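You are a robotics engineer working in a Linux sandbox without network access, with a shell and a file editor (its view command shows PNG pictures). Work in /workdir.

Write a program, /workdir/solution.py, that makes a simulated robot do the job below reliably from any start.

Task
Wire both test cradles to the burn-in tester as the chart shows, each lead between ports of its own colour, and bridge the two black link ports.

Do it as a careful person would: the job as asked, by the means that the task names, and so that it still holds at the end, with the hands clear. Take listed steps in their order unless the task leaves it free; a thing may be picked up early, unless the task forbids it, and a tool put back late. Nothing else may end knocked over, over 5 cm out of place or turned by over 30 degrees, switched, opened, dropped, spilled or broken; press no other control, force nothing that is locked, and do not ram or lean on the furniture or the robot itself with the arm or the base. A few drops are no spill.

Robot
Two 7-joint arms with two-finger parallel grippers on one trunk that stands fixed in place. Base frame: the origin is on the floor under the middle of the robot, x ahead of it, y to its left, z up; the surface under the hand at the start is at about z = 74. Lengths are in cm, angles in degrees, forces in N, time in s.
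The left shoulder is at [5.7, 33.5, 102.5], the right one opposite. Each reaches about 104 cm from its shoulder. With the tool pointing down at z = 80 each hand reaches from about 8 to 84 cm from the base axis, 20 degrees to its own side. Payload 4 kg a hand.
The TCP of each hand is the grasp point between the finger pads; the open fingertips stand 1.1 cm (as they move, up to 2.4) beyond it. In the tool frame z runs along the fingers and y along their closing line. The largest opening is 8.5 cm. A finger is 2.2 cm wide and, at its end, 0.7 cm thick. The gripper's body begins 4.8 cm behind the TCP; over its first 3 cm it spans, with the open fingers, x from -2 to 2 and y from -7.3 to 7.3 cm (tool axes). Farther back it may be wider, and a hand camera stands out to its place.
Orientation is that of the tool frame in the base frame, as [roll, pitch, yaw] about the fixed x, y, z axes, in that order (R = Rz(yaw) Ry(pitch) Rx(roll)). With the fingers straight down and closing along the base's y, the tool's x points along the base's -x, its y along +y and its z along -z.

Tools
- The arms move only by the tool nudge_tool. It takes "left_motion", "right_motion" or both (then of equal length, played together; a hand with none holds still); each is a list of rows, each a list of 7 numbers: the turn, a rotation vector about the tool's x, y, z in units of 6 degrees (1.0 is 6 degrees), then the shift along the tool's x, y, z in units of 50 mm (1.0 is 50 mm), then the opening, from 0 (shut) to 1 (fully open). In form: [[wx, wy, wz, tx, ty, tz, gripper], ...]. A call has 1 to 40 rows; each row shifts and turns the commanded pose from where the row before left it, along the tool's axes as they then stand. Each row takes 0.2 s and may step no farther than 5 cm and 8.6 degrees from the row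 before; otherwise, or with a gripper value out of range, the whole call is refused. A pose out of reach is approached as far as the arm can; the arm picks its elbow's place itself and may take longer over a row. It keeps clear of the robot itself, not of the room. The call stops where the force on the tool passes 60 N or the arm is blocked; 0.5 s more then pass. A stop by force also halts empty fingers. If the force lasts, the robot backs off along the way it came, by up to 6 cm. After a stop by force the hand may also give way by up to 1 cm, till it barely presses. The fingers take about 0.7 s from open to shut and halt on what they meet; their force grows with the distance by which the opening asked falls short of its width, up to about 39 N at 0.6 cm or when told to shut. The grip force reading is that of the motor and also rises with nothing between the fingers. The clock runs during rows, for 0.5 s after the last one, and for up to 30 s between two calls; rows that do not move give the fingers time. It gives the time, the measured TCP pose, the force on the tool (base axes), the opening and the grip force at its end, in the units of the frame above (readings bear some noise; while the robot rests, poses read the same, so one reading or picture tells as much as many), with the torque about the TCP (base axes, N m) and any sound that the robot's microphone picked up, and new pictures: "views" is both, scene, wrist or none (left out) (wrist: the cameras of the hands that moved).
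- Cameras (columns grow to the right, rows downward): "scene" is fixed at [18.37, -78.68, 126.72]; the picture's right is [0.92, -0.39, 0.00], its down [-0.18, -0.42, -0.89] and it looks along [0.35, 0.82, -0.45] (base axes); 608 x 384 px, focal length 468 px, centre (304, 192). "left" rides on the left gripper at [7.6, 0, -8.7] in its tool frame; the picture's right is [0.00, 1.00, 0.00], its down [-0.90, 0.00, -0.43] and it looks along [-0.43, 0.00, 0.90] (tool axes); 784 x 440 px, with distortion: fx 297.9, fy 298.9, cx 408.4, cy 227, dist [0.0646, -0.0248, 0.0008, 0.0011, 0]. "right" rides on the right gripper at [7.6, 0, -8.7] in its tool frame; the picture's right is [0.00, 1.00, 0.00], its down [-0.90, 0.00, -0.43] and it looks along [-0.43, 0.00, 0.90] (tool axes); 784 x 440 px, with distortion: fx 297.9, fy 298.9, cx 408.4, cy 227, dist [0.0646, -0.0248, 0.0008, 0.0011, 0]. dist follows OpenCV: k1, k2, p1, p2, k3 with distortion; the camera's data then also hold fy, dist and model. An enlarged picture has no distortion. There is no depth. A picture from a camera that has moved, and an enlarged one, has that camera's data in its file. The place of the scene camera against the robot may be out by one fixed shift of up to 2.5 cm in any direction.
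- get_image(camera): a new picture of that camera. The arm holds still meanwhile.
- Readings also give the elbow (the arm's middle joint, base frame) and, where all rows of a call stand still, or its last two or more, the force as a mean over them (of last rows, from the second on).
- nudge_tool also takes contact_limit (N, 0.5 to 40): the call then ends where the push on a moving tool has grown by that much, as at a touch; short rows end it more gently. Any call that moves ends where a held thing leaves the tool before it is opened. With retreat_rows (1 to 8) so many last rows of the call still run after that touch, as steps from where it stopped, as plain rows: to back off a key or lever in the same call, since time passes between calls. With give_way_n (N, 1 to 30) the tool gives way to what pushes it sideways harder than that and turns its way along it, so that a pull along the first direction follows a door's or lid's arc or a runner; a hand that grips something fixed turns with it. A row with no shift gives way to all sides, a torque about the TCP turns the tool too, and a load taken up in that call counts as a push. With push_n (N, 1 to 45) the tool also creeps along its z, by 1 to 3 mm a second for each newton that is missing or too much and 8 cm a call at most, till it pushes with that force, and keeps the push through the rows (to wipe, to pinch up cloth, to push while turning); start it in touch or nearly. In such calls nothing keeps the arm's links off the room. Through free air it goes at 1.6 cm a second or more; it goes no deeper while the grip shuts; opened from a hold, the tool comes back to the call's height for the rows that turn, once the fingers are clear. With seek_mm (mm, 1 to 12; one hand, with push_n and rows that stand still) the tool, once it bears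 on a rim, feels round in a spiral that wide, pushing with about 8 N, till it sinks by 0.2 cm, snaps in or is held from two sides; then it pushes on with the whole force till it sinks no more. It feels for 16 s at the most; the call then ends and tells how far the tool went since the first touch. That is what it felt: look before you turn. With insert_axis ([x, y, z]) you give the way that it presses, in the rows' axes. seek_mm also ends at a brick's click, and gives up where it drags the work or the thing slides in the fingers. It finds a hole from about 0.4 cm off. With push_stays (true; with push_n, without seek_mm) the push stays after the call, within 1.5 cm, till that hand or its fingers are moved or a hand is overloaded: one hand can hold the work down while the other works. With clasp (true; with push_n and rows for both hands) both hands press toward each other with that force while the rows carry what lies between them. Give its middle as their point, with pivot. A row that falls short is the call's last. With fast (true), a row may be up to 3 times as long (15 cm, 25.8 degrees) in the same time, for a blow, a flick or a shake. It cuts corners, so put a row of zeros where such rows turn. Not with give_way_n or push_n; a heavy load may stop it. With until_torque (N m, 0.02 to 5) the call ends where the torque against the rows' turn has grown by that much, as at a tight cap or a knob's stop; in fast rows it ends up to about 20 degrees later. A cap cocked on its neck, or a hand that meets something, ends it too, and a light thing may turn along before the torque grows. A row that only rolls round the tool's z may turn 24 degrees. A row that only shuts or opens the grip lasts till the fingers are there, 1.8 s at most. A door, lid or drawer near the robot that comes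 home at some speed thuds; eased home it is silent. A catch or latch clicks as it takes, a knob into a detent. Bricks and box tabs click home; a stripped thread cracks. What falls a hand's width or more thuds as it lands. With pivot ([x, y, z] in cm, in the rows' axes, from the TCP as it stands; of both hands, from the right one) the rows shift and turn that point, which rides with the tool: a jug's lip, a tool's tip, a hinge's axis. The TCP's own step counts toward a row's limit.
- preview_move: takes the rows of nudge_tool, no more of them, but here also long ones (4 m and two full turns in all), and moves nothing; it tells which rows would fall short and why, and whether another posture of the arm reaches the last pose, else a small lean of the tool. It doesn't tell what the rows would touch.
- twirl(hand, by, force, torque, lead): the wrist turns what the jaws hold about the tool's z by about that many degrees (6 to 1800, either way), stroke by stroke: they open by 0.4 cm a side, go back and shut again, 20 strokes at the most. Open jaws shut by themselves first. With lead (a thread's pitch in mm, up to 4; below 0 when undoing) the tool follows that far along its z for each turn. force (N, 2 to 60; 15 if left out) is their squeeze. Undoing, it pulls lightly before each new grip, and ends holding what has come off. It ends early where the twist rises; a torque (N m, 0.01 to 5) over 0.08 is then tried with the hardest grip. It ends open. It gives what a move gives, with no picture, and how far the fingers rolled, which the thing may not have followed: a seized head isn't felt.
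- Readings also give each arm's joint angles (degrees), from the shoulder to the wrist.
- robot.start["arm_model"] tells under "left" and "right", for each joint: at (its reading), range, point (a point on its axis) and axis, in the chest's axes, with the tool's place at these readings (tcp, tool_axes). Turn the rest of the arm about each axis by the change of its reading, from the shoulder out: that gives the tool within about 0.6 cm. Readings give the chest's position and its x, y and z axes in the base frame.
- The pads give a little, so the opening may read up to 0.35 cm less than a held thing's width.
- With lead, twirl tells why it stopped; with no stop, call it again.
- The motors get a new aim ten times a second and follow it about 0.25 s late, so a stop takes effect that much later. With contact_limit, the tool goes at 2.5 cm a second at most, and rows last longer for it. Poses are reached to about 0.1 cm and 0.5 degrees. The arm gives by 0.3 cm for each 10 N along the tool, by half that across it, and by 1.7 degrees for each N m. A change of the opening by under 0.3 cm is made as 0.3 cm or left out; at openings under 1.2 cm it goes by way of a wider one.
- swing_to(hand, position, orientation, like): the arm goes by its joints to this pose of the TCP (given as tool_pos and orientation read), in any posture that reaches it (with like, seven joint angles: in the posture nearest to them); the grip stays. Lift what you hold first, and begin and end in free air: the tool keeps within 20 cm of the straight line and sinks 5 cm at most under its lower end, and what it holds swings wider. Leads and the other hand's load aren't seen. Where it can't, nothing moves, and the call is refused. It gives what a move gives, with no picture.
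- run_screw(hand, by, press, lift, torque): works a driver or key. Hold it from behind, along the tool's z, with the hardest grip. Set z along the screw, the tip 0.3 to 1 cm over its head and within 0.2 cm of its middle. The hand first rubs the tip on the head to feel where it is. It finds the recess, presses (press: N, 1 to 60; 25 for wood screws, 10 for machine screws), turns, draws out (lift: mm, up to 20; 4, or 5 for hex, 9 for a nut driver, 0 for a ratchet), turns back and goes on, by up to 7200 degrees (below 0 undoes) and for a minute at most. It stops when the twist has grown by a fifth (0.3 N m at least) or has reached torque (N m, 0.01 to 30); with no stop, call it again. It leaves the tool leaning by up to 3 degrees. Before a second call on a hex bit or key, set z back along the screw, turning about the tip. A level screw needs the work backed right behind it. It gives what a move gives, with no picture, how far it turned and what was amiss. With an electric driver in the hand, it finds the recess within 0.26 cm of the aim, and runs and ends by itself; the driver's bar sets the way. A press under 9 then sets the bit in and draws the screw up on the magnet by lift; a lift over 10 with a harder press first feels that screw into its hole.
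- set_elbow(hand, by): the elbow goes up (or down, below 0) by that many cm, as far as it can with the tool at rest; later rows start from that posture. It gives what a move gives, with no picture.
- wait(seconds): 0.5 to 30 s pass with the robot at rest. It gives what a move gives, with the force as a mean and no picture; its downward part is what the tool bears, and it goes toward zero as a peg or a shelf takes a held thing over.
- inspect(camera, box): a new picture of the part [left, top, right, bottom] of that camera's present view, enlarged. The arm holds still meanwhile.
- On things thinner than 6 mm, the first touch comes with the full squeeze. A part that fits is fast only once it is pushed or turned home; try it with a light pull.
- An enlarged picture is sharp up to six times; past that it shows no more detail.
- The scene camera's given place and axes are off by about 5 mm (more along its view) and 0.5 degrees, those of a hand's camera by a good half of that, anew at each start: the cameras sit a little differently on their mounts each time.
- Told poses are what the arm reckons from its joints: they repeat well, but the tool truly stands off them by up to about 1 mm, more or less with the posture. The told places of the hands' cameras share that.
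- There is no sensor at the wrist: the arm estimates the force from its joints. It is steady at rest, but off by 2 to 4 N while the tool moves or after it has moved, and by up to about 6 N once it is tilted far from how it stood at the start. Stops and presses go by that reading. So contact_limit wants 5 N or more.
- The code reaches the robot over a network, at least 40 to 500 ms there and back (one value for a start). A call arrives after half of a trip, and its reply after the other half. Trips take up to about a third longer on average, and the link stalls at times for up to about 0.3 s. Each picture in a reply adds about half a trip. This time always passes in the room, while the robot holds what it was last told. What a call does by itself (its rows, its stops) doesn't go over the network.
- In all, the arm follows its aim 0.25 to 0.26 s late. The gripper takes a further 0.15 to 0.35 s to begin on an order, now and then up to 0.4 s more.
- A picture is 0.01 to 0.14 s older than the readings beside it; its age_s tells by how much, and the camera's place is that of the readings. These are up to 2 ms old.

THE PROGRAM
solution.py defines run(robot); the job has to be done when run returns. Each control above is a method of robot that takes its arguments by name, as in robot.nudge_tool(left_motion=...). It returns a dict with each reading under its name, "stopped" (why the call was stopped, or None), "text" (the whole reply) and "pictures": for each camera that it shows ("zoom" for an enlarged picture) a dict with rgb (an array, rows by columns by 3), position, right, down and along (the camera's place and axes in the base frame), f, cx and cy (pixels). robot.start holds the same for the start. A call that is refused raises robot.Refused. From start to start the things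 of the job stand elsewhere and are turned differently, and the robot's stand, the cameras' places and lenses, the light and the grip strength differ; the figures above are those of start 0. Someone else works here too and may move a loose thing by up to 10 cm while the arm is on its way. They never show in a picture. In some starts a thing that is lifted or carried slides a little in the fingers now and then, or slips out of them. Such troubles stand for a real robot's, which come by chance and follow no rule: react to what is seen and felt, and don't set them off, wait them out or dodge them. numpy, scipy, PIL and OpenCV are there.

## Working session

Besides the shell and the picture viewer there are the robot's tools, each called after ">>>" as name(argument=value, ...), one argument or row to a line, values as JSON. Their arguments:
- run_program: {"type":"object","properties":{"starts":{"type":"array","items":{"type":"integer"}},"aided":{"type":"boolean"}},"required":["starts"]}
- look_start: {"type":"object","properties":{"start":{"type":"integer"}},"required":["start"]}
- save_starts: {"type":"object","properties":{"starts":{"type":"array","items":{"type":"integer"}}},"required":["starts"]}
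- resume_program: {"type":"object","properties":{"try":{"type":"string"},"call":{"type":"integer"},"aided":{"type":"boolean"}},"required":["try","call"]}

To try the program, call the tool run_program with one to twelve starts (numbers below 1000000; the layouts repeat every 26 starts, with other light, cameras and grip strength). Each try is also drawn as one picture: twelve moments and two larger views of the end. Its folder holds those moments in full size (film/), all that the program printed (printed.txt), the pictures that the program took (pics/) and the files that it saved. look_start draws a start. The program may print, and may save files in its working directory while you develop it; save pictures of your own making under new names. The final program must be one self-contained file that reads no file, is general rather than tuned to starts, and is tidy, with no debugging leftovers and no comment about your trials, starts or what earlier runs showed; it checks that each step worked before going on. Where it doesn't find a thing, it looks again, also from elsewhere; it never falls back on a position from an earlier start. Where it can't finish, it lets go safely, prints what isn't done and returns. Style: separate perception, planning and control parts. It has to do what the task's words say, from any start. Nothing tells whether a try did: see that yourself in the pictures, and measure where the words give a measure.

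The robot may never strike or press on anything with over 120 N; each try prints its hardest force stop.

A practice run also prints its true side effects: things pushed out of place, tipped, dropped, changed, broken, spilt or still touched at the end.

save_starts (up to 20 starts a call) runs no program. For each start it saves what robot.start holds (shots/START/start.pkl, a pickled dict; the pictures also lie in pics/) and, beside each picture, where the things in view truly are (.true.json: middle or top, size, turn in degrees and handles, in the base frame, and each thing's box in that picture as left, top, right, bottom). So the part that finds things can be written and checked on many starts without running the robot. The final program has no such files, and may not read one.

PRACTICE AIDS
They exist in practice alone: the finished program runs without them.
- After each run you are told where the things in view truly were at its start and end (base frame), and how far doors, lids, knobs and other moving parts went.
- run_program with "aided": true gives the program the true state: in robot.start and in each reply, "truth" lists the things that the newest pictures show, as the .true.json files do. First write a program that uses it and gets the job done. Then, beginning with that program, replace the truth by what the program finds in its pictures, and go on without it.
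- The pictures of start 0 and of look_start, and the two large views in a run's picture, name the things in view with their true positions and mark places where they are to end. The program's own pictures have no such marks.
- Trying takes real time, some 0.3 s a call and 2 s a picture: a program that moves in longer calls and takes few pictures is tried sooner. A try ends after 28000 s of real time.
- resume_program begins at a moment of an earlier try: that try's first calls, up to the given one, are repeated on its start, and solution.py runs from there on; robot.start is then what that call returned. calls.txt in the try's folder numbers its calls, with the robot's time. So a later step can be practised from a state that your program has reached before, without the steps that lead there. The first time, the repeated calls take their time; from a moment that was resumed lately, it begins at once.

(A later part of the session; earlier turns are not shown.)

>>> run_program(
  starts=[105,106,107,108,109,110,111,112,113,114,115,116],
)

```text
start 105: the program ran to its end; ended at 1518 s after 840 calls; force stops 0; side effects: none; picture: runs/011_start105/film.png
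truly, at the start (base frame, cm): red test lead middle [36.6, 32.7, 74.3]; red test plug middle [48.4, 34.1, 74.6], turned -93.0 degrees; red test plug middle [47.4, 30.2, 74.6], turned -93.0 degrees; blue test lead middle [39.5, 17.1, 74.3]; blue test plug middle [51.4, 18.2, 74.6], turned -94.0 degrees; blue test plug middle [50.3, 14.2, 74.6], turned -94.0 degrees; green test lead middle [34.8, 42.4, 74.3]; green test plug middle [46.6, 42.7, 74.6], turned -98.0 degrees; green test plug middle [45.3, 38.8, 74.6], turned -98.0 degrees; yellow test lead middle [43.6, 25.3, 74.3]; yellow test plug middle [55.2, 27.8, 74.6], turned -87.0 degrees; yellow test plug middle [54.6, 23.8, 74.6], turned -87.0 degrees; red test lead middle [38.0, -15.1, 74.3]; red test plug middle [49.8, -13.3, 74.6], turned -91.0 degrees; red test plug middle [48.9, -17.3, 74.6], turned -91.0 degrees; blue test lead middle [35.6, 2.4, 74.3]
truly, at the end (base frame, cm): red test lead middle [47.8, 30.5, 76.3]; red test plug middle [58.3, 38.5, 78.2], turned -90.0 degrees; red test plug middle [58.3, 23.0, 78.2], turned -90.0 degrees; blue test lead middle [47.8, 27.4, 76.4]; blue test plug middle [58.3, 35.5, 78.2], turned -90.0 degrees; blue test plug middle [58.3, 20.0, 78.2], turned -90.0 degrees; green test lead middle [47.7, 24.6, 76.5]; green test plug middle [58.3, 32.5, 78.2], turned -90.0 degrees; green test plug middle [58.3, 17.0, 78.2], turned -90.0 degrees; yellow test lead middle [48.1, 20.9, 76.2]; yellow test plug middle [58.3, 29.5, 78.2], turned -90.0 degrees; yellow test plug middle [58.3, 14.0, 78.2], turned -89.0 degrees; red test lead middle [48.3, -6.9, 76.4]; red test plug middle [58.3, 3.0, 78.2], turned -89.0 degrees; red test plug middle [58.3, -12.5, 78.2],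 turned -90.0 degrees; blue test lead middle [47.8, -7.7, 76.3]
All nine leads are plugged in.

start 106: the program ran to its end; ended at 1724 s after 946 calls; force stops 0; side effects: none; picture: runs/011_start106/film.png
truly, at the start (base frame, cm): red test lead middle [47.1, 22.0, 74.3]; red test plug middle [58.8, 24.1, 74.6], turned -89.0 degrees; red test plug middle [58.1, 20.1, 74.6], turned -89.0 degrees; blue test lead middle [44.6, 7.5, 74.3]; blue test plug middle [56.4, 9.0, 74.6], turned -93.0 degrees; blue test plug middle [55.4, 5.0, 74.6], turned -93.0 degrees; green test lead middle [48.2, 31.8, 74.3]; green test plug middle [60.0, 32.3, 74.6], turned -97.0 degrees; green test plug middle [58.7, 28.4, 74.6], turned -97.0 degrees; yellow test lead middle [36.8, 12.5, 74.3]; yellow test plug middle [48.3, 15.2, 74.6], turned -86.0 degrees; yellow test plug middle [47.8, 11.2, 74.6], turned -86.0 degrees; red test lead middle [37.8, -20.5, 74.3]; red test plug middle [49.4, -23.0, 74.6], turned -112.0 degrees; red test plug middle [47.2, -26.4, 74.6], turned -112.0 degrees; blue test lead middle [44.0, -7.7, 74.3]
truly, at the end (base frame, cm): red test lead middle [52.7, 20.6, 76.5]; red test plug middle [63.3, 28.5, 78.2], turned -90.0 degrees; red test plug middle [63.3, 13.0, 78.2], turned -90.0 degrees; blue test lead middle [53.0, 16.4, 76.5]; blue test plug middle [63.3, 25.5, 78.2], turned -90.0 degrees; blue test plug middle [63.3, 10.0, 78.2], turned -90.0 degrees; green test lead middle [52.8, 15.2, 76.3]; green test plug middle [63.3, 22.5, 78.2], turned -90.0 degrees; green test plug middle [63.3, 7.0, 78.2], turned -90.0 degrees; yellow test lead middle [53.1, 13.3, 76.3]; yellow test plug middle [63.3, 19.5, 78.2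], turned -90.0 degrees; yellow test plug middle [63.3, 4.0, 78.2], turned -90.0 degrees; red test lead middle [52.8, -15.9, 76.9]; red test plug middle [63.3, -7.0, 78.2], turned -89.0 degrees; red test plug middle [63.3, -22.5, 78.2], turned -90.0 degrees; blue test lead middle [55.8, -15.7, 76.7]
All nine leads are plugged in.

start 107: the program ran to its end; ended at 1786 s after 1010 calls; force stops 0; side effects: none; picture: runs/011_start107/film.png
truly, at the start (base frame, cm): red test lead middle [38.0, 30.8, 74.3]; red test plug middle [49.1, 27.6, 74.6], turned -115.0 degrees; red test plug middle [47.7, 25.0, 74.6], turned -114.0 degrees; blue test lead middle [45.0, 10.0, 74.3]; blue test plug middle [56.5, 13.2, 74.6], turned -84.0 degrees; blue test plug middle [56.1, 9.2, 74.6], turned -84.0 degrees; green test lead middle [45.4, 35.8, 74.3]; green test plug middle [57.1, 38.1, 74.6], turned -86.0 degrees; green test plug middle [56.3, 34.1, 74.6], turned -88.0 degrees; yellow test lead middle [47.6, 20.5, 74.3]; yellow test plug middle [58.3, 25.5, 74.6], turned -74.0 degrees; yellow test plug middle [58.7, 21.5, 74.6], turned -74.0 degrees; red test lead middle [42.8, -17.6, 74.3]; red test plug middle [54.7, -18.1, 74.6], turned -102.0 degrees; red test plug middle [53.1, -21.8, 74.6], turned -102.0 degrees; blue test lead middle [39.2, -2.1, 74.3]
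truly, at the end (base frame, cm): red test lead middle [54.1, 22.8, 76.8]; red test plug middle [63.3, 33.5, 78.2], turned -89.0 degrees; red test plug middle [63.3, 18.0, 78.2], turned -90.0 degrees; blue test lead middle [52.9, 21.9, 76.3]; blue test plug middle [63.3, 30.5, 78.2], turned -90.0 degrees; blue test plug middle [63.3, 15.0, 78.2], turned -90.0 degrees; green test lead middle [52.7, 20.0, 76.5]; green test plug middle [63.3, 27.5, 78.1], turned -90.0 degrees; green test plug middle [63.3, 12.0, 78.2], turned -90.0 degrees; yellow test lead middle [53.4, 18.4, 76.4]; yellow test plug middle [63.3, 24.5, 78.2], turned -89.0 degrees; yellow test plug middle [63.3, 9.0, 78.2], turned -91.0 degrees; red test lead middle [53.2, -11.8, 76.7]; red test plug middle [63.3, -2.0, 78.2], turned -89.0 degrees; red test plug middle [63.3, -17.5, 78.2], turned -90.0 degrees; blue test lead middle [52.8, -12.8, 76.4]
All nine leads are plugged in.

start 108: the program ran to its end; ended at 1456 s after 859 calls; force stops 0; side effects: none; picture: runs/011_start108/film.png
truly, at the start (base frame, cm): red test lead middle [44.6, 26.4, 74.3]; red test plug middle [56.3, 28.7, 74.6], turned -88.0 degrees; red test plug middle [55.6, 24.7, 74.6], turned -88.0 degrees; blue test lead middle [39.4, 13.4, 74.3]; blue test plug middle [51.3, 13.2, 74.6], turned -100.0 degrees; blue test plug middle [49.8, 9.5, 74.6], turned -99.0 degrees; green test lead middle [46.6, 37.8, 74.3]; green test plug middle [58.3, 36.1, 74.6], turned -108.0 degrees; green test plug middle [56.4, 32.6, 74.6], turned -108.0 degrees; yellow test lead middle [48.3, 16.3, 74.3]; yellow test plug middle [58.8, 18.2, 74.6], turned -70.0 degrees; yellow test plug middle [59.4, 14.2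, 74.6], turned -70.0 degrees; red test lead middle [40.2, -19.1, 74.3]; red test plug middle [52.0, -18.1, 74.6], turned -95.0 degrees; red test plug middle [50.9, -22.0, 74.6], turned -95.0 degrees; blue test lead middle [43.3, -5.7, 74.3]
truly, at the end (base frame, cm): red test lead middle [52.8, 25.5, 76.2]; red test plug middle [63.3, 33.5, 78.2], turned -90.0 degrees; red test plug middle [63.3, 18.0, 78.2], turned -90.0 degrees; blue test lead middle [52.8, 22.0, 76.5]; blue test plug middle [63.3, 30.5, 78.2], turned -90.0 degrees; blue test plug middle [63.3, 15.0, 78.2], turned -90.0 degrees; green test lead middle [52.8, 20.4, 76.6]; green test plug middle [63.3, 27.5, 78.2], turned -90.0 degrees; green test plug middle [63.3, 12.0, 78.2], turned -90.0 degrees; yellow test lead middle [53.2, 18.4, 76.4]; yellow test plug middle [63.3, 24.5, 78.2], turned -90.0 degrees; yellow test plug middle [63.3, 9.0, 78.2], turned -90.0 degrees; red test lead middle [52.9, -10.6, 76.3]; red test plug middle [63.3, -2.0, 78.2], turned -90.0 degrees; red test plug middle [63.3, -17.5, 78.2], turned -90.0 degrees; blue test lead middle [52.9, -11.9, 76.3]
All nine leads are plugged in.

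start 109: the program ran to its end; ended at 2328 s after 1370 calls; force stops 0; side effects: none; picture: runs/011_start109/film.png
truly, at the start (base frame, cm): red test lead middle [44.4, 29.2, 74.4]; red test plug middle [56.3, 28.6, 74.7], turned -102.0 degrees; red test plug middle [54.7, 24.9, 74.6], turned -102.0 degrees; blue test lead middle [45.7, 12.6, 74.3]; blue test plug middle [57.6, 13.1, 74.6], turned -97.0 degrees; blue test plug middle [56.3, 9.2, 74.6], turned -97.0 degrees; green test lead middle [45.2, 33.6, 74.4]; green test plug middle [56.4, 37.8, 74.6], turned -79.0 degrees; green test plug middle [56.3, 33.7, 74.6], turned -79.0 degrees; yellow test lead middle [43.1, 20.9, 74.3]; yellow test plug middle [55.0, 20.9, 74.6], turned -99.0 degrees; yellow test plug middle [53.5, 17.1, 74.6], turned -99.0 degrees; red test lead middle [40.9, -22.6, 74.3]; red test plug middle [51.9, -18.2, 74.6], turned -78.0 degrees; red test plug middle [52.0, -22.2, 74.6], turned -78.0 degrees; blue test lead middle [44.3, -2.5, 74.4]
truly, at the end (base frame, cm): red test lead middle [54.9, 22.9, 76.9]; red test plug middle [63.3, 33.5, 78.2], turned -89.0 degrees; red test plug middle [63.3, 18.0, 78.2], turned -90.0 degrees; blue test lead middle [53.5, 20.7, 76.5]; blue test plug middle [63.3, 30.5, 78.2], turned -89.0 degrees; blue test plug middle [63.3, 15.0, 78.2], turned -90.0 degrees; green test lead middle [54.0, 21.7, 77.6]; green test plug middle [63.3, 27.5, 78.2], turned -90.0 degrees; green test plug middle [63.3, 12.0, 78.2], turned -91.0 degrees; yellow test lead middle [52.8, 16.6, 76.1]; yellow test plug middle [63.4, 24.5, 78.2], turned -90.0 degrees; yellow test plug middle [63.3, 9.0, 78.2], turned -90.0 degrees;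 red test lead middle [53.4, -12.0, 76.3]; red test plug middle [63.3, -2.0, 78.2], turned -90.0 degrees; red test plug middle [63.3, -17.5, 78.2], turned -90.0 degrees; blue test lead middle [53.2, -11.0, 76.3]
All nine leads are plugged in.

start 110: the program ran to its end; ended at 1506 s after 861 calls; force stops 0; side effects: none; picture: runs/011_start110/film.png
truly, at the start (base frame, cm): red test lead middle [39.9, 29.6, 74.3]; red test plug middle [51.7, 28.3, 74.6], turned -106.0 degrees; red test plug middle [49.8, 24.6, 74.6], turned -106.0 degrees; blue test lead middle [38.6, 13.0, 74.3]; blue test plug middle [50.5, 13.8, 74.6], turned -95.0 degrees; blue test plug middle [49.3, 9.9, 74.6], turned -95.0 degrees; green test lead middle [45.1, 36.2, 74.3]; green test plug middle [56.9, 37.9, 74.6], turned -91.0 degrees; green test plug middle [56.0, 34.0, 74.6], turned -91.0 degrees; yellow test lead middle [46.1, 22.1, 74.3]; yellow test plug middle [58.1, 22.5, 74.6], turned -102.0 degrees; yellow test plug middle [56.5, 18.8, 74.6], turned -102.0 degrees; red test lead middle [45.8, -20.7, 74.3]; red test plug middle [57.4, -18.1, 74.6], turned -85.0 degrees; red test plug middle [56.9, -22.2, 74.6], turned -88.0 degrees; blue test lead middle [44.7, -3.2, 74.3]
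truly, at the end (base frame, cm): red test lead middle [53.3, 23.7, 76.8]; red test plug middle [63.3, 33.5, 78.2], turned -90.0 degrees; red test plug middle [63.3, 18.0, 78.2], turned -90.0 degrees; blue test lead middle [53.1, 21.3, 76.5]; blue test plug middle [63.3, 30.5, 78.2], turned -89.0 degrees; blue test plug middle [63.3, 15.0, 78.2], turned -90.0 degrees; green test lead middle [52.7, 20.0, 76.4]; green test plug middle [63.3, 27.5, 78.2], turned -90.0 degrees; green test plug middle [63.3, 12.0, 78.2], turned -90.0 degrees; yellow test lead middle [52.9, 17.8, 76.2]; yellow test plug middle [63.3, 24.5, 78.2], turned -90.0 degrees; yellow test plug middle [63.3, 9.0, 78.2], turned -90.0 degrees; red test lead middle [53.4, -12.1, 76.4]; red test plug middle [63.3, -2.0, 78.2], turned -89.0 degrees; red test plug middle [63.3, -17.5, 78.2], turned -90.0 degrees; blue test lead middle [52.7, -12.9, 76.3]
All nine leads are plugged in.

start 111: the program ran to its end; ended at 1652 s after 894 calls; force stops 0; side effects: none; picture: runs/011_start111/film.png
truly, at the start (base frame, cm): red test lead middle [49.7, 31.5, 74.3]; red test plug middle [61.2, 34.4, 74.6], turned -86.0 degrees; red test plug middle [60.7, 30.3, 74.6], turned -86.0 degrees; blue test lead middle [43.6, 15.4, 74.3]; blue test plug middle [55.2, 18.0, 74.6], turned -87.0 degrees; blue test plug middle [54.6, 14.0, 74.6], turned -87.0 degrees; green test lead middle [39.6, 38.2, 74.3]; green test plug middle [51.0, 41.8, 74.6], turned -82.0 degrees; green test plug middle [50.7, 37.7, 74.6], turned -82.0 degrees; yellow test lead middle [42.1, 26.5, 74.3]; yellow test plug middle [53.9, 25.6, 74.6], turned -103.0 degrees; yellow test plug middle [52.2, 21.9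, 74.6], turned -103.0 degrees; red test lead middle [44.5, -16.5, 74.3]; red test plug middle [55.8, -13.3, 74.6], turned -82.0 degrees; red test plug middle [55.5, -15.8, 74.6], turned -79.0 degrees; blue test lead middle [42.8, 2.4, 74.3]
truly, at the end (base frame, cm): red test lead middle [57.8, 30.5, 76.3]; red test plug middle [68.3, 38.5, 78.2], turned -90.0 degrees; red test plug middle [68.3, 23.0, 78.2], turned -90.0 degrees; blue test lead middle [57.7, 27.7, 76.4]; blue test plug middle [68.3, 35.5, 78.2], turned -90.0 degrees; blue test plug middle [68.3, 20.0, 78.2], turned -90.0 degrees; green test lead middle [57.7, 24.5, 76.5]; green test plug middle [68.3, 32.5, 78.2], turned -90.0 degrees; green test plug middle [68.3, 17.0, 78.2], turned -90.0 degrees; yellow test lead middle [57.9, 21.3, 76.3]; yellow test plug middle [68.3, 29.5, 78.2], turned -90.0 degrees; yellow test plug middle [68.3, 14.0, 78.2], turned -90.0 degrees; red test lead middle [58.6, -7.4, 76.6]; red test plug middle [68.3, 3.0, 78.2], turned -89.0 degrees; red test plug middle [68.3, -12.5, 78.2], turned -90.0 degrees; blue test lead middle [57.7, -8.0, 76.9]
All nine leads are plugged in.

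start 112: the program ran to its end; ended at 1810 s after 928 calls; force stops 2, the hardest at 73 N; side effects: none; picture: runs/011_start112/film.png
truly, at the start (base frame, cm): red test lead middle [40.1, 22.9, 74.3]; red test plug middle [52.0, 23.7, 74.6], turned -96.0 degrees; red test plug middle [50.8, 19.8, 74.6], turned -96.0 degrees; blue test lead middle [47.6, 10.2, 74.3]; blue test plug middle [59.3, 12.3, 74.6], turned -89.0 degrees; blue test plug middle [58.6, 8.3, 74.6], turned -89.0 degrees; green test lead middle [47.2, 31.8, 74.3]; green test plug middle [58.4, 35.7, 74.6], turned -80.0 degrees; green test plug middle [58.3, 31.6, 74.6], turned -80.0 degrees; yellow test lead middle [49.4, 22.6, 74.4]; yellow test plug middle [60.8, 20.7, 74.6], turned -108.0 degrees; yellow test plug middle [58.8, 17.1, 74.6], turned -108.0 degrees; red test lead middle [48.4, -23.8, 74.3]; red test plug middle [58.8, -17.9, 74.6], turned -70.0 degrees; red test plug middle [59.4, -21.9, 74.6], turned -70.0 degrees; blue test lead middle [46.1, -4.6, 74.3]
truly, at the end (base frame, cm): red test lead middle [59.0, 24.1, 76.7]; red test plug middle [68.3, 33.5, 78.2], turned -90.0 degrees; red test plug middle [68.3, 18.0, 78.2], turned -90.0 degrees; blue test lead middle [60.1, 22.2, 77.1]; blue test plug middle [68.3, 30.5, 78.2], turned -177.0 degrees; blue test plug middle [68.3, 15.0, 78.2], turned -91.0 degrees; green test lead middle [58.1, 18.1, 76.9]; green test plug middle [68.3, 27.5, 78.2], turned -90.0 degrees; green test plug middle [68.3, 12.0, 78.2], turned -90.0 degrees; yellow test lead middle [58.0, 18.0, 76.4]; yellow test plug middle [68.3, 24.5, 78.2], turned -90.0 degrees; yellow test plug middle [68.3, 9.0, 78.2], turned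 -91.0 degrees; red test lead middle [58.2, -11.4, 76.3]; red test plug middle [68.3, -2.0, 78.2], turned -90.0 degrees; red test plug middle [68.3, -17.5, 78.2], turned -90.0 degrees; blue test lead middle [57.8, -12.4, 76.3]
All nine leads are plugged in.

start 113: the program ran to its end; ended at 1445 s after 789 calls; force stops 0; side effects: none; picture: runs/011_start113/film.png
truly, at the start (base frame, cm): red test lead middle [47.5, 36.8, 74.3]; red test plug middle [59.2, 39.3, 74.6], turned -87.0 degrees; red test plug middle [58.6, 35.3, 74.6], turned -87.0 degrees; blue test lead middle [49.6, 20.3, 74.4]; blue test plug middle [61.1, 23.4, 74.6], turned -85.0 degrees; blue test plug middle [60.6, 19.3, 74.6], turned -86.0 degrees; green test lead middle [47.7, 45.3, 74.3]; green test plug middle [59.4, 47.1, 74.6], turned -91.0 degrees; green test plug middle [58.6, 43.1, 74.6], turned -91.0 degrees; yellow test lead middle [46.2, 29.0, 74.3]; yellow test plug middle [57.9, 31.1, 74.6], turned -89.0 degrees; yellow test plug middle [57.2, 27.1, 74.6], turned -89.0 degrees; red test lead middle [46.0, -9.8, 74.4]; red test plug middle [57.7, -7.9, 74.6], turned -91.0 degrees; red test plug middle [56.8, -12.0, 74.7], turned -89.0 degrees; blue test lead middle [48.4, 6.5, 74.4]
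truly, at the end (base frame, cm): red test lead middle [57.8, 35.4, 76.2]; red test plug middle [68.3, 43.5, 78.2], turned -90.0 degrees; red test plug middle [68.3, 28.0, 78.2], turned -90.0 degrees; blue test lead middle [60.0, -1.5, 77.0]; blue test plug middle [68.3, 5.0, 78.2], turned -90.0 degrees; blue test plug middle [68.3, -10.5, 78.2], turned -90.0 degrees; green test lead middle [57.7, 29.6, 76.4]; green test plug middle [68.3, 37.5, 78.2], turned -90.0 degrees; green test plug middle [68.3, 22.0, 78.2], turned -90.0 degrees; yellow test lead middle [57.8, 26.6, 76.2]; yellow test plug middle [68.3, 34.5, 78.2], turned -90.0 degrees; yellow test plug middle [68.3, 19.0, 78.2], turned -90.0 degrees; red test lead middle [57.9, -0.5, 76.1]; red test plug middle [68.3, 8.0, 78.2], turned -90.0 degrees; red test plug middle [68.3, -7.5, 78.2], turned -90.0 degrees; blue test lead middle [58.9, 32.9, 76.6]
All nine leads are plugged in.

start 114: the program ran to its end; ended at 1616 s after 878 calls; force stops 0; side effects: none; picture: runs/011_start114/film.png
truly, at the start (base frame, cm): red test lead middle [39.7, 19.9, 74.4]; red test plug middle [51.0, 19.3, 74.6], turned -106.0 degrees; red test plug middle [50.4, 15.4, 74.6], turned -103.0 degrees; blue test lead middle [39.1, 2.6, 74.3]; blue test plug middle [50.9, 3.0, 74.6], turned -98.0 degrees; blue test plug middle [49.6, -0.9, 74.6], turned -98.0 degrees; green test lead middle [44.9, 25.2, 74.4]; green test plug middle [57.0, 28.2, 74.6], turned -84.0 degrees; green test plug middle [55.3, 24.2, 74.6], turned -82.0 degrees; yellow test lead middle [49.1, 5.5, 74.3]; yellow test plug middle [58.4, 5.2, 74.6], turned -71.0 degrees; yellow test plug middle [59.0, 1.2, 74.6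], turned -71.0 degrees; red test lead middle [42.3, -28.8, 74.3]; red test plug middle [54.1, -27.3, 74.6], turned -92.0 degrees; red test plug middle [53.2, -31.3, 74.6], turned -92.0 degrees; blue test lead middle [38.2, -11.7, 74.3]
truly, at the end (base frame, cm): red test lead middle [53.4, 14.3, 76.4]; red test plug middle [63.4, 23.5, 78.2], turned -90.0 degrees; red test plug middle [63.3, 8.0, 78.2], turned -90.0 degrees; blue test lead middle [52.8, 12.3, 76.3]; blue test plug middle [63.3, 20.5, 78.2], turned -90.0 degrees; blue test plug middle [63.3, 5.0, 78.2], turned -90.0 degrees; green test lead middle [52.9, 10.7, 77.2]; green test plug middle [63.3, 17.5, 78.2], turned -90.0 degrees; green test plug middle [63.3, 2.0, 78.2], turned 90.0 degrees; yellow test lead middle [54.1, 9.0, 76.1]; yellow test plug middle [63.3, 14.5, 78.2], turned -90.0 degrees; yellow test plug middle [63.3, -1.0, 78.2], turned -90.0 degrees; red test lead middle [53.0, -20.7, 76.4]; red test plug middle [63.3, -12.0, 78.2], turned -89.0 degrees; red test plug middle [63.3, -27.5, 78.2], turned -90.0 degrees; blue test lead middle [52.8, -22.5, 76.3]
All nine leads are plugged in.

start 115: the program ran to its end; ended at 2415 s after 1220 calls; force stops 0; side effects: none; picture: runs/011_start115/film.png
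truly, at the start (base frame, cm): red test lead middle [41.5, 37.2, 74.3]; red test plug middle [53.1, 39.6, 74.6], turned -88.0 degrees; red test plug middle [52.4, 35.5, 74.6], turned -88.0 degrees; blue test lead middle [45.8, 20.7, 74.3]; blue test plug middle [57.5, 22.8, 74.6], turned -89.0 degrees; blue test plug middle [56.7, 18.8, 74.6], turned -89.0 degrees; green test lead middle [43.7, 44.9, 74.3]; green test plug middle [55.3, 47.5, 74.6], turned -87.0 degrees; green test plug middle [54.7, 43.4, 74.6], turned -87.0 degrees; yellow test lead middle [41.4, 30.6, 74.3]; yellow test plug middle [53.3, 30.2, 74.6], turned -101.0 degrees; yellow test plug middle [51.7, 26.5, 74.6], turned -101.0 degrees; red test lead middle [38.1, -9.8, 74.3]; red test plug middle [50.0, -8.5, 74.6], turned -93.0 degrees; red test plug middle [48.9, -12.4, 74.6], turned -93.0 degrees; blue test lead middle [42.1, 3.0, 74.3]
truly, at the end (base frame, cm): red test lead middle [52.8, 35.1, 76.4]; red test plug middle [63.4, 43.5, 78.2], turned -90.0 degrees; red test plug middle [63.3, 28.0, 78.2], turned -90.0 degrees; blue test lead middle [53.4, 30.5, 76.6]; blue test plug middle [63.3, 40.5, 78.2], turned -90.0 degrees; blue test plug middle [63.3, 25.0, 78.2], turned -90.0 degrees; green test lead middle [52.8, 29.7, 76.3]; green test plug middle [63.3, 37.5, 78.2], turned -90.0 degrees; green test plug middle [63.3, 22.0, 78.2], turned -90.0 degrees; yellow test lead middle [52.9, 27.6, 76.3]; yellow test plug middle [63.3, 34.5, 78.2], turned -90.0 degrees; yellow test plug middle [63.3, 19.0, 78.2], turned -90.0 degrees; red test lead middle [53.7, -0.8, 77.4]; red test plug middle [63.3, 8.0, 78.2], turned -89.0 degrees; red test plug middle [63.3, -7.5, 78.2], turned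 -90.0 degrees; blue test lead middle [53.5, -1.5, 76.0]
All nine leads are plugged in.

start 116: the program ran to its end; ended at 2138 s after 1171 calls; force stops 0; side effects: none; picture: runs/011_start116/film.png
truly, at the start (base frame, cm): red test lead middle [38.5, 28.0, 74.3]; red test plug middle [50.3, 29.9, 74.6], turned -91.0 degrees; red test plug middle [49.4, 25.7, 74.6], turned -92.0 degrees; blue test lead middle [47.1, 13.6, 74.3]; blue test plug middle [59.0, 12.8, 74.6], turned -103.0 degrees; blue test plug middle [57.3, 9.1, 74.6], turned -103.0 degrees; green test lead middle [47.9, 26.7, 74.4]; green test plug middle [59.5, 29.0, 74.6], turned -87.0 degrees; green test plug middle [58.9, 25.0, 74.6], turned -88.0 degrees; yellow test lead middle [39.0, 16.9, 74.4]; yellow test plug middle [50.2, 21.0, 74.6], turned -79.0 degrees; yellow test plug middle [50.1, 17.0, 74.6], turned -79.0 degrees; red test lead middle [39.5, -19.2, 74.3]; red test plug middle [51.2, -17.2, 74.6], turned -90.0 degrees; red test plug middle [50.4, -21.2, 74.6], turned -90.0 degrees; blue test lead middle [44.3, -2.5, 74.3]
truly, at the end (base frame, cm): red test lead middle [53.1, 23.8, 76.5]; red test plug middle [63.3, 33.5, 78.2], turned -90.0 degrees; red test plug middle [63.3, 18.0, 78.2], turned -90.0 degrees; blue test lead middle [52.8, 22.0, 76.6]; blue test plug middle [63.3, 30.5, 78.2], turned -90.0 degrees; blue test plug middle [63.3, 15.0, 78.2], turned -90.0 degrees; green test lead middle [52.9, 20.9, 76.4]; green test plug middle [63.3, 27.5, 78.2], turned -90.0 degrees; green test plug middle [63.3, 12.0, 78.2], turned -90.0 degrees; yellow test lead middle [52.8, 16.4, 76.4]; yellow test plug middle [63.3, 24.5, 78.2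], turned -90.0 degrees; yellow test plug middle [63.3, 9.0, 78.2], turned -90.0 degrees; red test lead middle [53.6, -12.4, 76.5]; red test plug middle [63.3, -2.0, 78.2], turned -89.0 degrees; red test plug middle [63.3, -17.5, 78.2], turned -90.0 degrees; blue test lead middle [52.7, -12.9, 76.4]
All nine leads are plugged in.
```

```bash
cd /workdir && python dev/sum.py 011 | cut -c1-260
```

```text
== 011_start105 L1 30 steps 11 slides t 1518.0 wall 53628 55837 All nine leads are plugged in.
  37 yel(55,28|2)>3 g0.0 SEEK-0.85 home46(0.13,0.1)T
  94 bla(47,5|-43)>9 g2.9 rq0.25(-0.02,-0.02) FAILED the plug is not where it was
  236 yel(54,-11|-9)>17 g1.4 e[0.1,1.1] SEEK-0.88
== 011_start106 L2 34 steps 13 slides t 1724.2 wall 53650 56408 All nine leads are plugged in.
  155 blu(61,12|-3)>(53,12) g1.2 TOW NOTE snag 1
  253 red(49,-23|-23)>10 g2.9 e[1.2,-1.5] NOTE snag 1 FAILED the plug was held back on the way
  261 red(51,-24|-26)>10 g1.2 e[1.2,0.0] FAILED the plug was held back on the way
  269 red(49,-27|-39)>14 g0.0 s276q0.0(0.0,0.0,-0.0) FAILED the plug has turned in the fingers
  297 red(52,-24|-34)>10 g1.9 e[1.7,2.4] s304q0.52(-0.35,0.21,3.55) SEEK-0.72 home306(0.18,0.04)T
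== 011_start107 L3 36 steps 15 slides t 1786.2 wall 53625 56394 All nine leads are plugged in.
  44 red(47,25|-24)>4 g1.9 e[-0.8,-1.8] SEEK-1.03
  91 blu(56,9|6)>5 g0.0 SEEK-0.98
  107 blu(59,19|7)>1 g1.5 e[-0.1,1.1] FAILED the fingers came down on something
  114 blu(59,19|8)>1 g1.9 e[-1.9,-0.2] s121q0.62(0.24,-0.23,-2.91)
  124 yel(54,26|26)>3 g0.8 s132q0.57(0.28,-0.36,-12.87) SEEK-0.65 home133(0.86,0.94)F NOTE regrip FAILED the fingers did not shut on the plug alone
  141 yel(58,23|16)>7 g0.2 SEEK-1.18
  151 yel(61,26|-5)>3 g4.0 e[-1.1,-0.4] s159q0.62(-0.12,-0.09,-14.23) SEEK0.07 SEEK-0.04 s161q0.77(0.43,-0.78,-17.7) FAILED the plug has turned in the fingers
  237 red(53,-21|-57)>14 g0.0 SEEK-0.85
  247 gre(64,-32|27)>(55,-31) g0.5 r1 rq0.5(-0.12,0.02)
  291 blu(54,-13|-51)>15 g1.4 e[-0.4,-1.1] s298q0.62(-0.37,0.34,8.14) SEEK-0.42 home300(0.95,0.86)F NOTE regrip
  316 gre(62,-29|36)>12 g1.8 s323q0.47(0.12,-0.53,18.46) s324q0.47(0.78,-0.3,-2.72) home325(-0.02,0.8)F NOTE regrip home326(-0.41,0.12)T
== 011_start108 L4 31 steps 13 slides t 1456.3 wall 53603 55863 All nine leads are plugged in.
  247 blu(54,-2|-170)>(52,-2) g0.7 rq0.3(-0.59,0.03) FAILED the plug is not where it was
== 011_start109 L5 56 steps 38 slides t 2327.9 wall 53646 56851 All nine leads are plugged in.
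  64 bla(54,6|6)>8 g0.0 SEEK-1.06
  81 bla(54,-1|1)>(54,3) g0.2 rq0.79(-0.43,0.09)
  116 bla(55,-1|-3)>(56,2) g0.7 rq0.0(0.0,0.0) FAILED the plug is not where it was
  133 blu(55,10|-49)>5 g0.0 SEEK-0.94
  190 bla(55,-1|-3)>(55,3) g0.7 rq0.0(0.0,0.0) FAILED the plug is not where it was
  204 bla(55,-1|-3)>(56,1) g1.2 e[2.0,-0.1] rq0.82(-0.41,0.04)
  232 bla(55,-1|-5)>(52,2) g0.7 rq0.0(0.0,0.0) FAILED the plug is not where it was
  239 bla(55,-1|-5)>(54,2) g1.7 e[-1.6,1.1] rq0.0(0.0,0.0) FAILED the plug is not where it was
  296 bla(55,-2|-19)>(52,1) g0.3 rq0.69(-0.47,0.05)
  303 bla(55,-2|-19)>(54,1) g0.3 rq0.62(-0.45,0.09)
  331 bla(52,-3|-34)>(54,-1) g0.2 rq0.72(-0.79,0.1)
  386 red(53,-22|-59)>14 g0.0 SEEK-0.97
  396 yel(54,-9|-11)>13 g0.0 SEEK-0.9
  406 yel(59,-16|-12)>17 g1.3 e[0.2,1.1] SEEK-0.9
  426 blu(54,-13|-49)>15 g1.6 e[-0.6,-1.8] NOSTEP 0 NOSTEP 0
== 011_start110 L6 30 steps 12 slides t 1506.2 wall 53603 55871 All nine leads are plugged in.
  111 blu(49,10|-5)>5 g1.0 e[-1.1,0.1] SEEK-0.95
  121 blu(56,22|26)>1 g1.4 e[0.5,-1.0] rq0.98(0.54,0.21)
  227 yel(56,-11|-16)>13 g0.0 SEEK-1.04 home236(0.21,0.74)F NOTE regrip
  258 blu(60,-9|-4)>15 g0.6 home267(0.31,0.66)F NOTE regrip home268(-0.06,0.58)F NOTE regrip home269(-0.51,0.18)T
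== 011_start111 L7 31 steps 11 slides t 1652.1 wall 53651 56171 All nine leads are plugged in.
  50 bla(60,10|15)>9 g1.2 r17 SEEK0.08 nohole SEEK0.3 SEEK0.18 FAILED the plug did not go home
  71 blu(55,17|-38)>5 g0.0 SEEK-1.37 home80(0.18,0.14)T
  117 yel(54,26|-17)>3 g3.7 e[-3.0,-2.8] rq0.1(-0.35,0.08) FAILED the plug is not where it was
  124 yel(55,27|44)>3 g2.3 e[1.4,1.4] s131q0.57(0.3,-0.34,-10.32) home133(-0.53,0.12)T
  257 yel(57,-6|1)>13 g1.7 e[-1.5,2.5] s264q0.52(0.29,-0.34,-11.23) home266(0.27,0.74)F NOTE regrip
  268 yel(64,-12|-19)>17 g1.8 e[0.6,1.8] SEEK-1.43
== 011_start112 L8 33 steps 13 slides t 1810.0 wall 53630 56551 All nine leads are plugged in.
  53 red(52,23|-11)>0 g1.4 e[-0.2,-1.1] s60q0.47(0.46,-0.16,-16.7) SEEK-2.06 FAILED the plug would not come out again
  62 red(65,28|-17)>0 g0.0 SEEK-1.11
  89 yel(63,33|31)>3 g2.0 e[0.0,-2.0] rq1.0(-0.24,0.43) s96q0.85(-0.46,-0.09,-0.64)
  129 blu(66,12|-41)>(63,20) g5.6 e[-1.0,-5.4] FAILED something is in the way of the fingers
  135 blu(66,12|-40)>(60,13) g3.8 e[-3.1,4.5] TOW NOTE snag 1 NOTE snag -2 NOTE snag 0
  141 blu(67,11|-36)>(59,8) g3.3 e[-1.8,2.3] TOW NOTE snag 1
  147 blu(67,11|-21)>(59,15) g3.5 e[-1.8,2.3] TOW NOTE snag 1 NOTE snag -2 NOTE snag 0 FORCESTOP
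  153 blu(67,12|-19)>(58,10) g4.0 e[-1.9,2.2] TOW NOTE snag 1 NOTE snag -2 NOTE snag 0 FORCESTOP OUT (7, np.float64(0.34))
  159 yel(68,9|0)>7 g0.0 home165(0.15,0.1)F NOTE pull 0.33 8.9 home166(0.15,0.12)F
  268 yel(64,-17|-14)>17 g1.6 e[0.3,1.1] SEEK-1.27
== 011_start113 L9 27 steps 9 slides t 1444.8 wall 53632 55845 All nine leads are plugged in.
  199 yel(60,-3|-19)>17 g0.6 SEEK-1.0
  255 blu(56,19|80)>15 g2.6 e[-0.7,-0.9] r43 SEEK-0.93 home264(0.26,0.06)T
== 011_start114 L10 29 steps 10 slides t 1616.2 wall 53642 56173 All nine leads are plugged in.
  88 yel(55,12|85)>3 g0.1 SEEK-1.03
  98 red(51,19|-16)>0 g0.0 SEEK-1.08
  148 blu(50,-1|-67)>5 g0.9 SEEK-1.82 home157(-0.27,-0.02)F NOTE pull 0.53 1.6 home158(-0.29,0.02)F NOTE pull 0.47 1.7 home159(-0.28,0.18)F NOTE pull 0.46 0.7 s160q0.37(-0.46,0.09,17.82) home161(-0.19,0.2)F NOTE pull 0.58 0.7 home162(-0.18,0.36)F NOTE pull 0.4
== 011_start115 L11 44 steps 20 slides t 2415.3 wall 53607 56932 All nine leads are plugged in.
  40 bla(57,9|-32)>(54,14) g0.1 rq0.5(-0.06,-0.07)
  59 yel(52,26|-11)>7 g0.0 SEEK-1.02
  69 yel(55,31|41)>3 g0.0 SEEK-0.92
  129 blu(58,24|-15)>1 g2.5 e[-2.1,2.1] rq0.05(-0.06,-0.02) FAILED the plug is not where it was
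  142 blu(53,30|68)>(52,29) g1.6 e[2.9,0.4] r42 rq0.45(0.07,-0.14)
  149 blu(52,30|73)>1 g4.4 e[-5.3,-1.2] r43 FAILED the plug was held back on the way
  156 blu(52,31|73)>(44,29) g1.0 r40 NOSTEP 0 NOSTEP 0 NOSTEP 0 OUT (3, np.float64(0.28))
  181 blu(52,32|82)>1 g7.3 e[5.4,-0.7] r36 FAILED something is in the way of the fingers NOSTEP 0
  200 blu(51,30|78)>(52,29) g1.3 e[-1.3,-1.4] r12 rq0.9(0.58,-0.05)
  207 blu(52,30|76)>1 g5.9 e[1.1,-4.0] r27 FAILED something is in the way of the fingers
  220 blu(53,30|69)>1 g4.1 e[-0.4,-1.1] r17 NOTE cord on pin 227 s228q0.57(0.43,-0.32,-7.38) home230(0.75,0.82)F NOTE regrip home231(-0.35,0.36)T
  335 red(50,-8|-2)>10 g2.4 e[0.9,-1.7] FAILED the plug was held back on the way
  360 red(49,-12|-6)>14 g0.5 s367q0.05(0.08,0.03,-0.15) FAILED the plug has turned in the fingers
  368 red(49,-14|-43)>14 g0.0 SEEK-1.33 home377(0.13,0.02)T
== 011_start116 L12 42 steps 23 slides t 2137.4 wall 53607 56590 All nine leads are plugged in.
  54 yel(50,21|10)>3 g0.1 SEEK-0.99
  74 bla(57,-1|-26)>(54,4) g0.3 rq0.44(-0.29,0.35)
  81 red(49,26|-1)>4 g1.8 e[0.0,2.0] SEEK-1.31
  91 red(53,33|44)>0 g0.0 SEEK-0.97
  144 gre(61,24|12)>(58,22) g2.5 e[0.3,1.1] TOW NOTE snag 1
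  157 gre(60,21|-4)>6 g1.2 NOSTEP 0 NOSTEP 0
  179 bla(57,-1|-26)>(53,1) g0.3 NOSTEP 0 NOSTEP 0
  198 bla(55,-0|-28)>(55,2) g0.2 NOSTEP 0 NOSTEP 0
  217 bla(56,-1|-32)>(55,3) g0.4 rq0.35(-0.06,0.03) FAILED the plug is not where it was NOSTEP 0 NOSTEP 0
  307 bla(57,-0|-29)>9 g1.2 rq0.44(-0.07,-0.05) FAILED the fingers came down on something
  314 bla(57,-0|-29)>9 g1.4 e[0.9,1.7] rq0.43(-0.04,-0.03)
  351 yel(54,-10|-2)>13 g0.0 home360(0.15,0.32)F NOTE regrip
```

```bash
cd /workdir; ls; ls src dev; wc -l src/*.py dev/*.py; cat dev/build.sh; cat src/a_model.py
```

```text
dev
pics
runs
shots
solution.py
src
start0
view
dev:
base.py
build.sh
cam.py
hooks.py
lg.sh
montage.py
off.py
pick.py
show.sh
story.py
sum.py
t1.py
t2.py
t3.py
t4.py
t5.py
t6.py
t7.py
t8.py
t9.py
x1.py

src:
a_model.py
b_view.py
c_leads.py
d_plan.py
e_arm.py
f_job.py
  156 src/a_model.py
  240 src/b_view.py
  303 src/c_leads.py
  431 src/d_plan.py
   78 src/e_arm.py
  365 src/f_job.py
   29 dev/base.py
   32 dev/cam.py
   33 dev/hooks.py
   15 dev/montage.py
   57 dev/off.py
   11 dev/pick.py
    9 dev/story.py
   33 dev/sum.py
   17 dev/t1.py
   13 dev/t2.py
   16 dev/t3.py
    9 dev/t4.py
   14 dev/t5.py
    6 dev/t6.py
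   12 dev/t7.py
   10 dev/t8.py
    8 dev/t9.py
   16 dev/x1.py
 1913 total
#!/bin/bash
cd /workdir
if [ "$1" = final ]; then cat src/*.py > solution.py; else cat src/*.py dev/hooks.py $1 > solution.py; fi
python -c "compile(open('/workdir/solution.py').read(),'s','exec')"
"""Wire two test cradles to a burn-in tester and bridge its link ports.

Parts of this file:
  models      what the plugs, the ports and the gripper look like
  perception  camera calibration, port map, loose plugs, cords, obstacles
  planning    which plug to take next, how to reach it and where to put it
  control     arm motion, picking, plugging in, and the job itself

Lengths are in cm, angles in degrees, forces in N.
"""
import itertools
from dataclasses import dataclass, field

import cv2
import numpy as np
from scipy import ndimage
from scipy.optimize import least_squares
from scipy.spatial import cKDTree
from scipy.spatial.transform import Rotation

# ======================================================================
# Models
# ======================================================================

UP = np.array([0.0, 0.0, 1.0])
SIDE = {"left": 1.0, "right": -1.0}

RED, BLUE, GREEN, YELLOW, BLACK = range(1, 6)
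COLOUR_NAME = {RED: "red", BLUE: "blue", GREEN: "green", YELLOW: "yellow", BLACK: "black"}
HUE_RANGE = {RED: (342, 376), BLUE: (208, 242), GREEN: (112, 152), YELLOW: (38, 62)}

# The ports from left to right, and the pairs of them that the chart joins.
CHANNEL = (RED, BLUE, GREEN, YELLOW)
PORT_COLOUR = CHANNEL * 2 + (BLACK, BLACK) + CHANNEL * 2
PORT_PANEL = ("cradle A",) * 4 + ("tester",) * 10 + ("cradle B",) * 4
CHART = [(k, k + 4) for k in (0, 1, 2, 3, 10, 11, 12, 13)] + [(8, 9)]
MATE = {a: b for pair in CHART for a, b in (pair, pair[::-1])}
PANEL_HEIGHT = {"cradle A": 7.6, "tester": 9.2, "cradle B": 7.6}
PANEL_BORDER, PANEL_DEPTH = 2.6, 15.0
NOMINAL_TABLE = 74.0
PORT_HEIGHT = 4.22
PORT_PITCH = 3.0
HOLE_RADIUS, RING_RADIUS, DISC_RADIUS = 0.24, 0.33, 1.0

# A plug's frame: origin in the middle of its body, x toward the pin.
BODY_HALF_LENGTH, BODY_HALF_WIDTH, BODY_ROUNDING = 1.4, 0.65, 0.2
PIN_TIP, PIN_RADIUS = 3.0, 0.2
SLEEVE_END, SLEEVE_RADII = -2.5, (0.45, 0.3)
CORD_RADIUS, CORD_LENGTH = 0.2, 38.0

FULL_OPENING = 8.5
PAD_HALF_LENGTH = 1.1
# Height over the fingertips, reach beyond the pad's face, half width of the finger.
FINGER_PROFILE = np.array([
    (0.0, 0.8, 1.1), (0.55, 0.8, 1.1), (0.7, 1.25, 1.1), (3.2, 1.55, 1.35), (3.7, 1.7, 1.95),
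    (4.4, 3.1, 1.95), (5.1, 3.3, 1.95), (8.7, 5.9, 2.0), (10.5, 5.9, 3.9)])


class Pose:
    """A rigid frame given by its origin p and the columns of R."""

    def __init__(self, p, R):
        self.p, self.R = np.array(p, float), np.array(R, float)

    def __matmul__(self, other):
        return Pose(self.to_world(other.p), self.R @ other.R)

    def inverse(self):
        return Pose(-self.p @ self.R, self.R.T)

    def to_world(self, points):
        return np.asarray(points, float) @ self.R.T + self.p

    def to_local(self, points):
        return (np.asarray(points, float) - self.p) @ self.R

    def shifted(self, by):
        return Pose(self.p + by, self.R)

    def nudged(self, change):
        """The frame after a shift and a turn (six numbers) along its own axes."""
        return self @ Pose(change[:3], Rotation.from_rotvec(change[3:], degrees=True).as_matrix())

    @property
    def yaw(self):
        """Heading of a plug's x, or of the side that a tool's camera looks to."""
        return np.degrees(np.arctan2(-self.R[0, 1], self.R[1, 1]))


def turn(axis, degrees):
    return Rotation.from_euler(axis, degrees, degrees=True).as_matrix()


def wrap(degrees):
    return (degrees + 180.0) % 360.0 - 180.0


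def unit(v):
    return v / np.maximum(np.linalg.norm(v, axis=-1, keepdims=True), 1e-9)


def soften(misses):
    """Residuals for a least-squares fit in which stray matches count for little."""
    return misses / (1 + misses ** 2) ** 0.3


def fingers_down(yaw=0.0, tilt=0.0, roll=0.0):
    """Tool axes with the fingers pointing down, then tilted forward."""
    return turn("z", yaw) @ turn("x", roll) @ turn("y", -tilt) @ np.diag([-1.0, 1.0, -1.0])


def fingertip_reach(opening):
    """How far the fingertips stand beyond the TCP."""
    return np.sqrt(5.75 ** 2 - (opening / 2 - 0.57) ** 2) - 3.33


def finger_solids(opening):
    """Corner points of convex solids that enclose the fingers, in the tool frame."""
    tip, pad = fingertip_reach(opening), opening / 2
    sections = [
        [(tip, pad, pad + 0.8, 1.1), (tip - 3.8, pad, pad + 0.8, 1.1)],
        [(tip - 0.6, pad + 0.5, pad + 1.3, 0.8), (tip - 3.8, pad + 0.5, pad + 1.8, 1.2)],
        [(tip - 3.7, pad + 0.1, pad + 3.0, 1.9), (-7.0, 0.6, 7.3, 2.0)]]
    return [np.array([(sx * half, side * y, z) for z, inner, outer, half in section
                      for y in (inner, outer) for sx in (-1, 1)])
            for section in sections for side in (-1, 1)]


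def in_gripper(points, tool, opening, margin):
    """Which points the hand, with the gap between its fingers, meets on its way along z to this pose."""
    x, y, z = tool.to_local(points).T
    height = fingertip_reach(opening) - z
    reach, half_width = (np.interp(height, FINGER_PROFILE[:, 0], FINGER_PROFILE[:, k]) for k in (1, 2))
    fingers = (height > -margin) & (abs(x) < half_width + margin) & (abs(y) < opening / 2 + reach + margin)
    camera = (z < -5.5) & (x > 0) & (x < 11) & (abs(y) < 4)
    return fingers | camera


def plug_solids():
    """Surface points of the plug's body and of its cord sleeve, both convex."""
    angles = np.radians(np.arange(0, 360, 15) + 7.5)
    circle = np.column_stack([np.cos(angles), np.sin(angles)])
    section = np.sign(circle) * (BODY_HALF_WIDTH - BODY_ROUNDING) + BODY_ROUNDING * circle

    def ring(x, outline):
        return np.column_stack([np.full(len(outline), x), outline])

    body = [ring(s * x, section * k) for s in (-1, 1)
            for x, k in ((BODY_HALF_LENGTH, 0.92), (BODY_HALF_LENGTH - 0.06, 1.0))]
    sleeve = [ring(-BODY_HALF_LENGTH, SLEEVE_RADII[0] * circle), ring(SLEEVE_END, SLEEVE_RADII[1] * circle)]
    return np.vstack(body), np.vstack(sleeve)


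PLUG_BODY, PLUG_SLEEVE = plug_solids()
```

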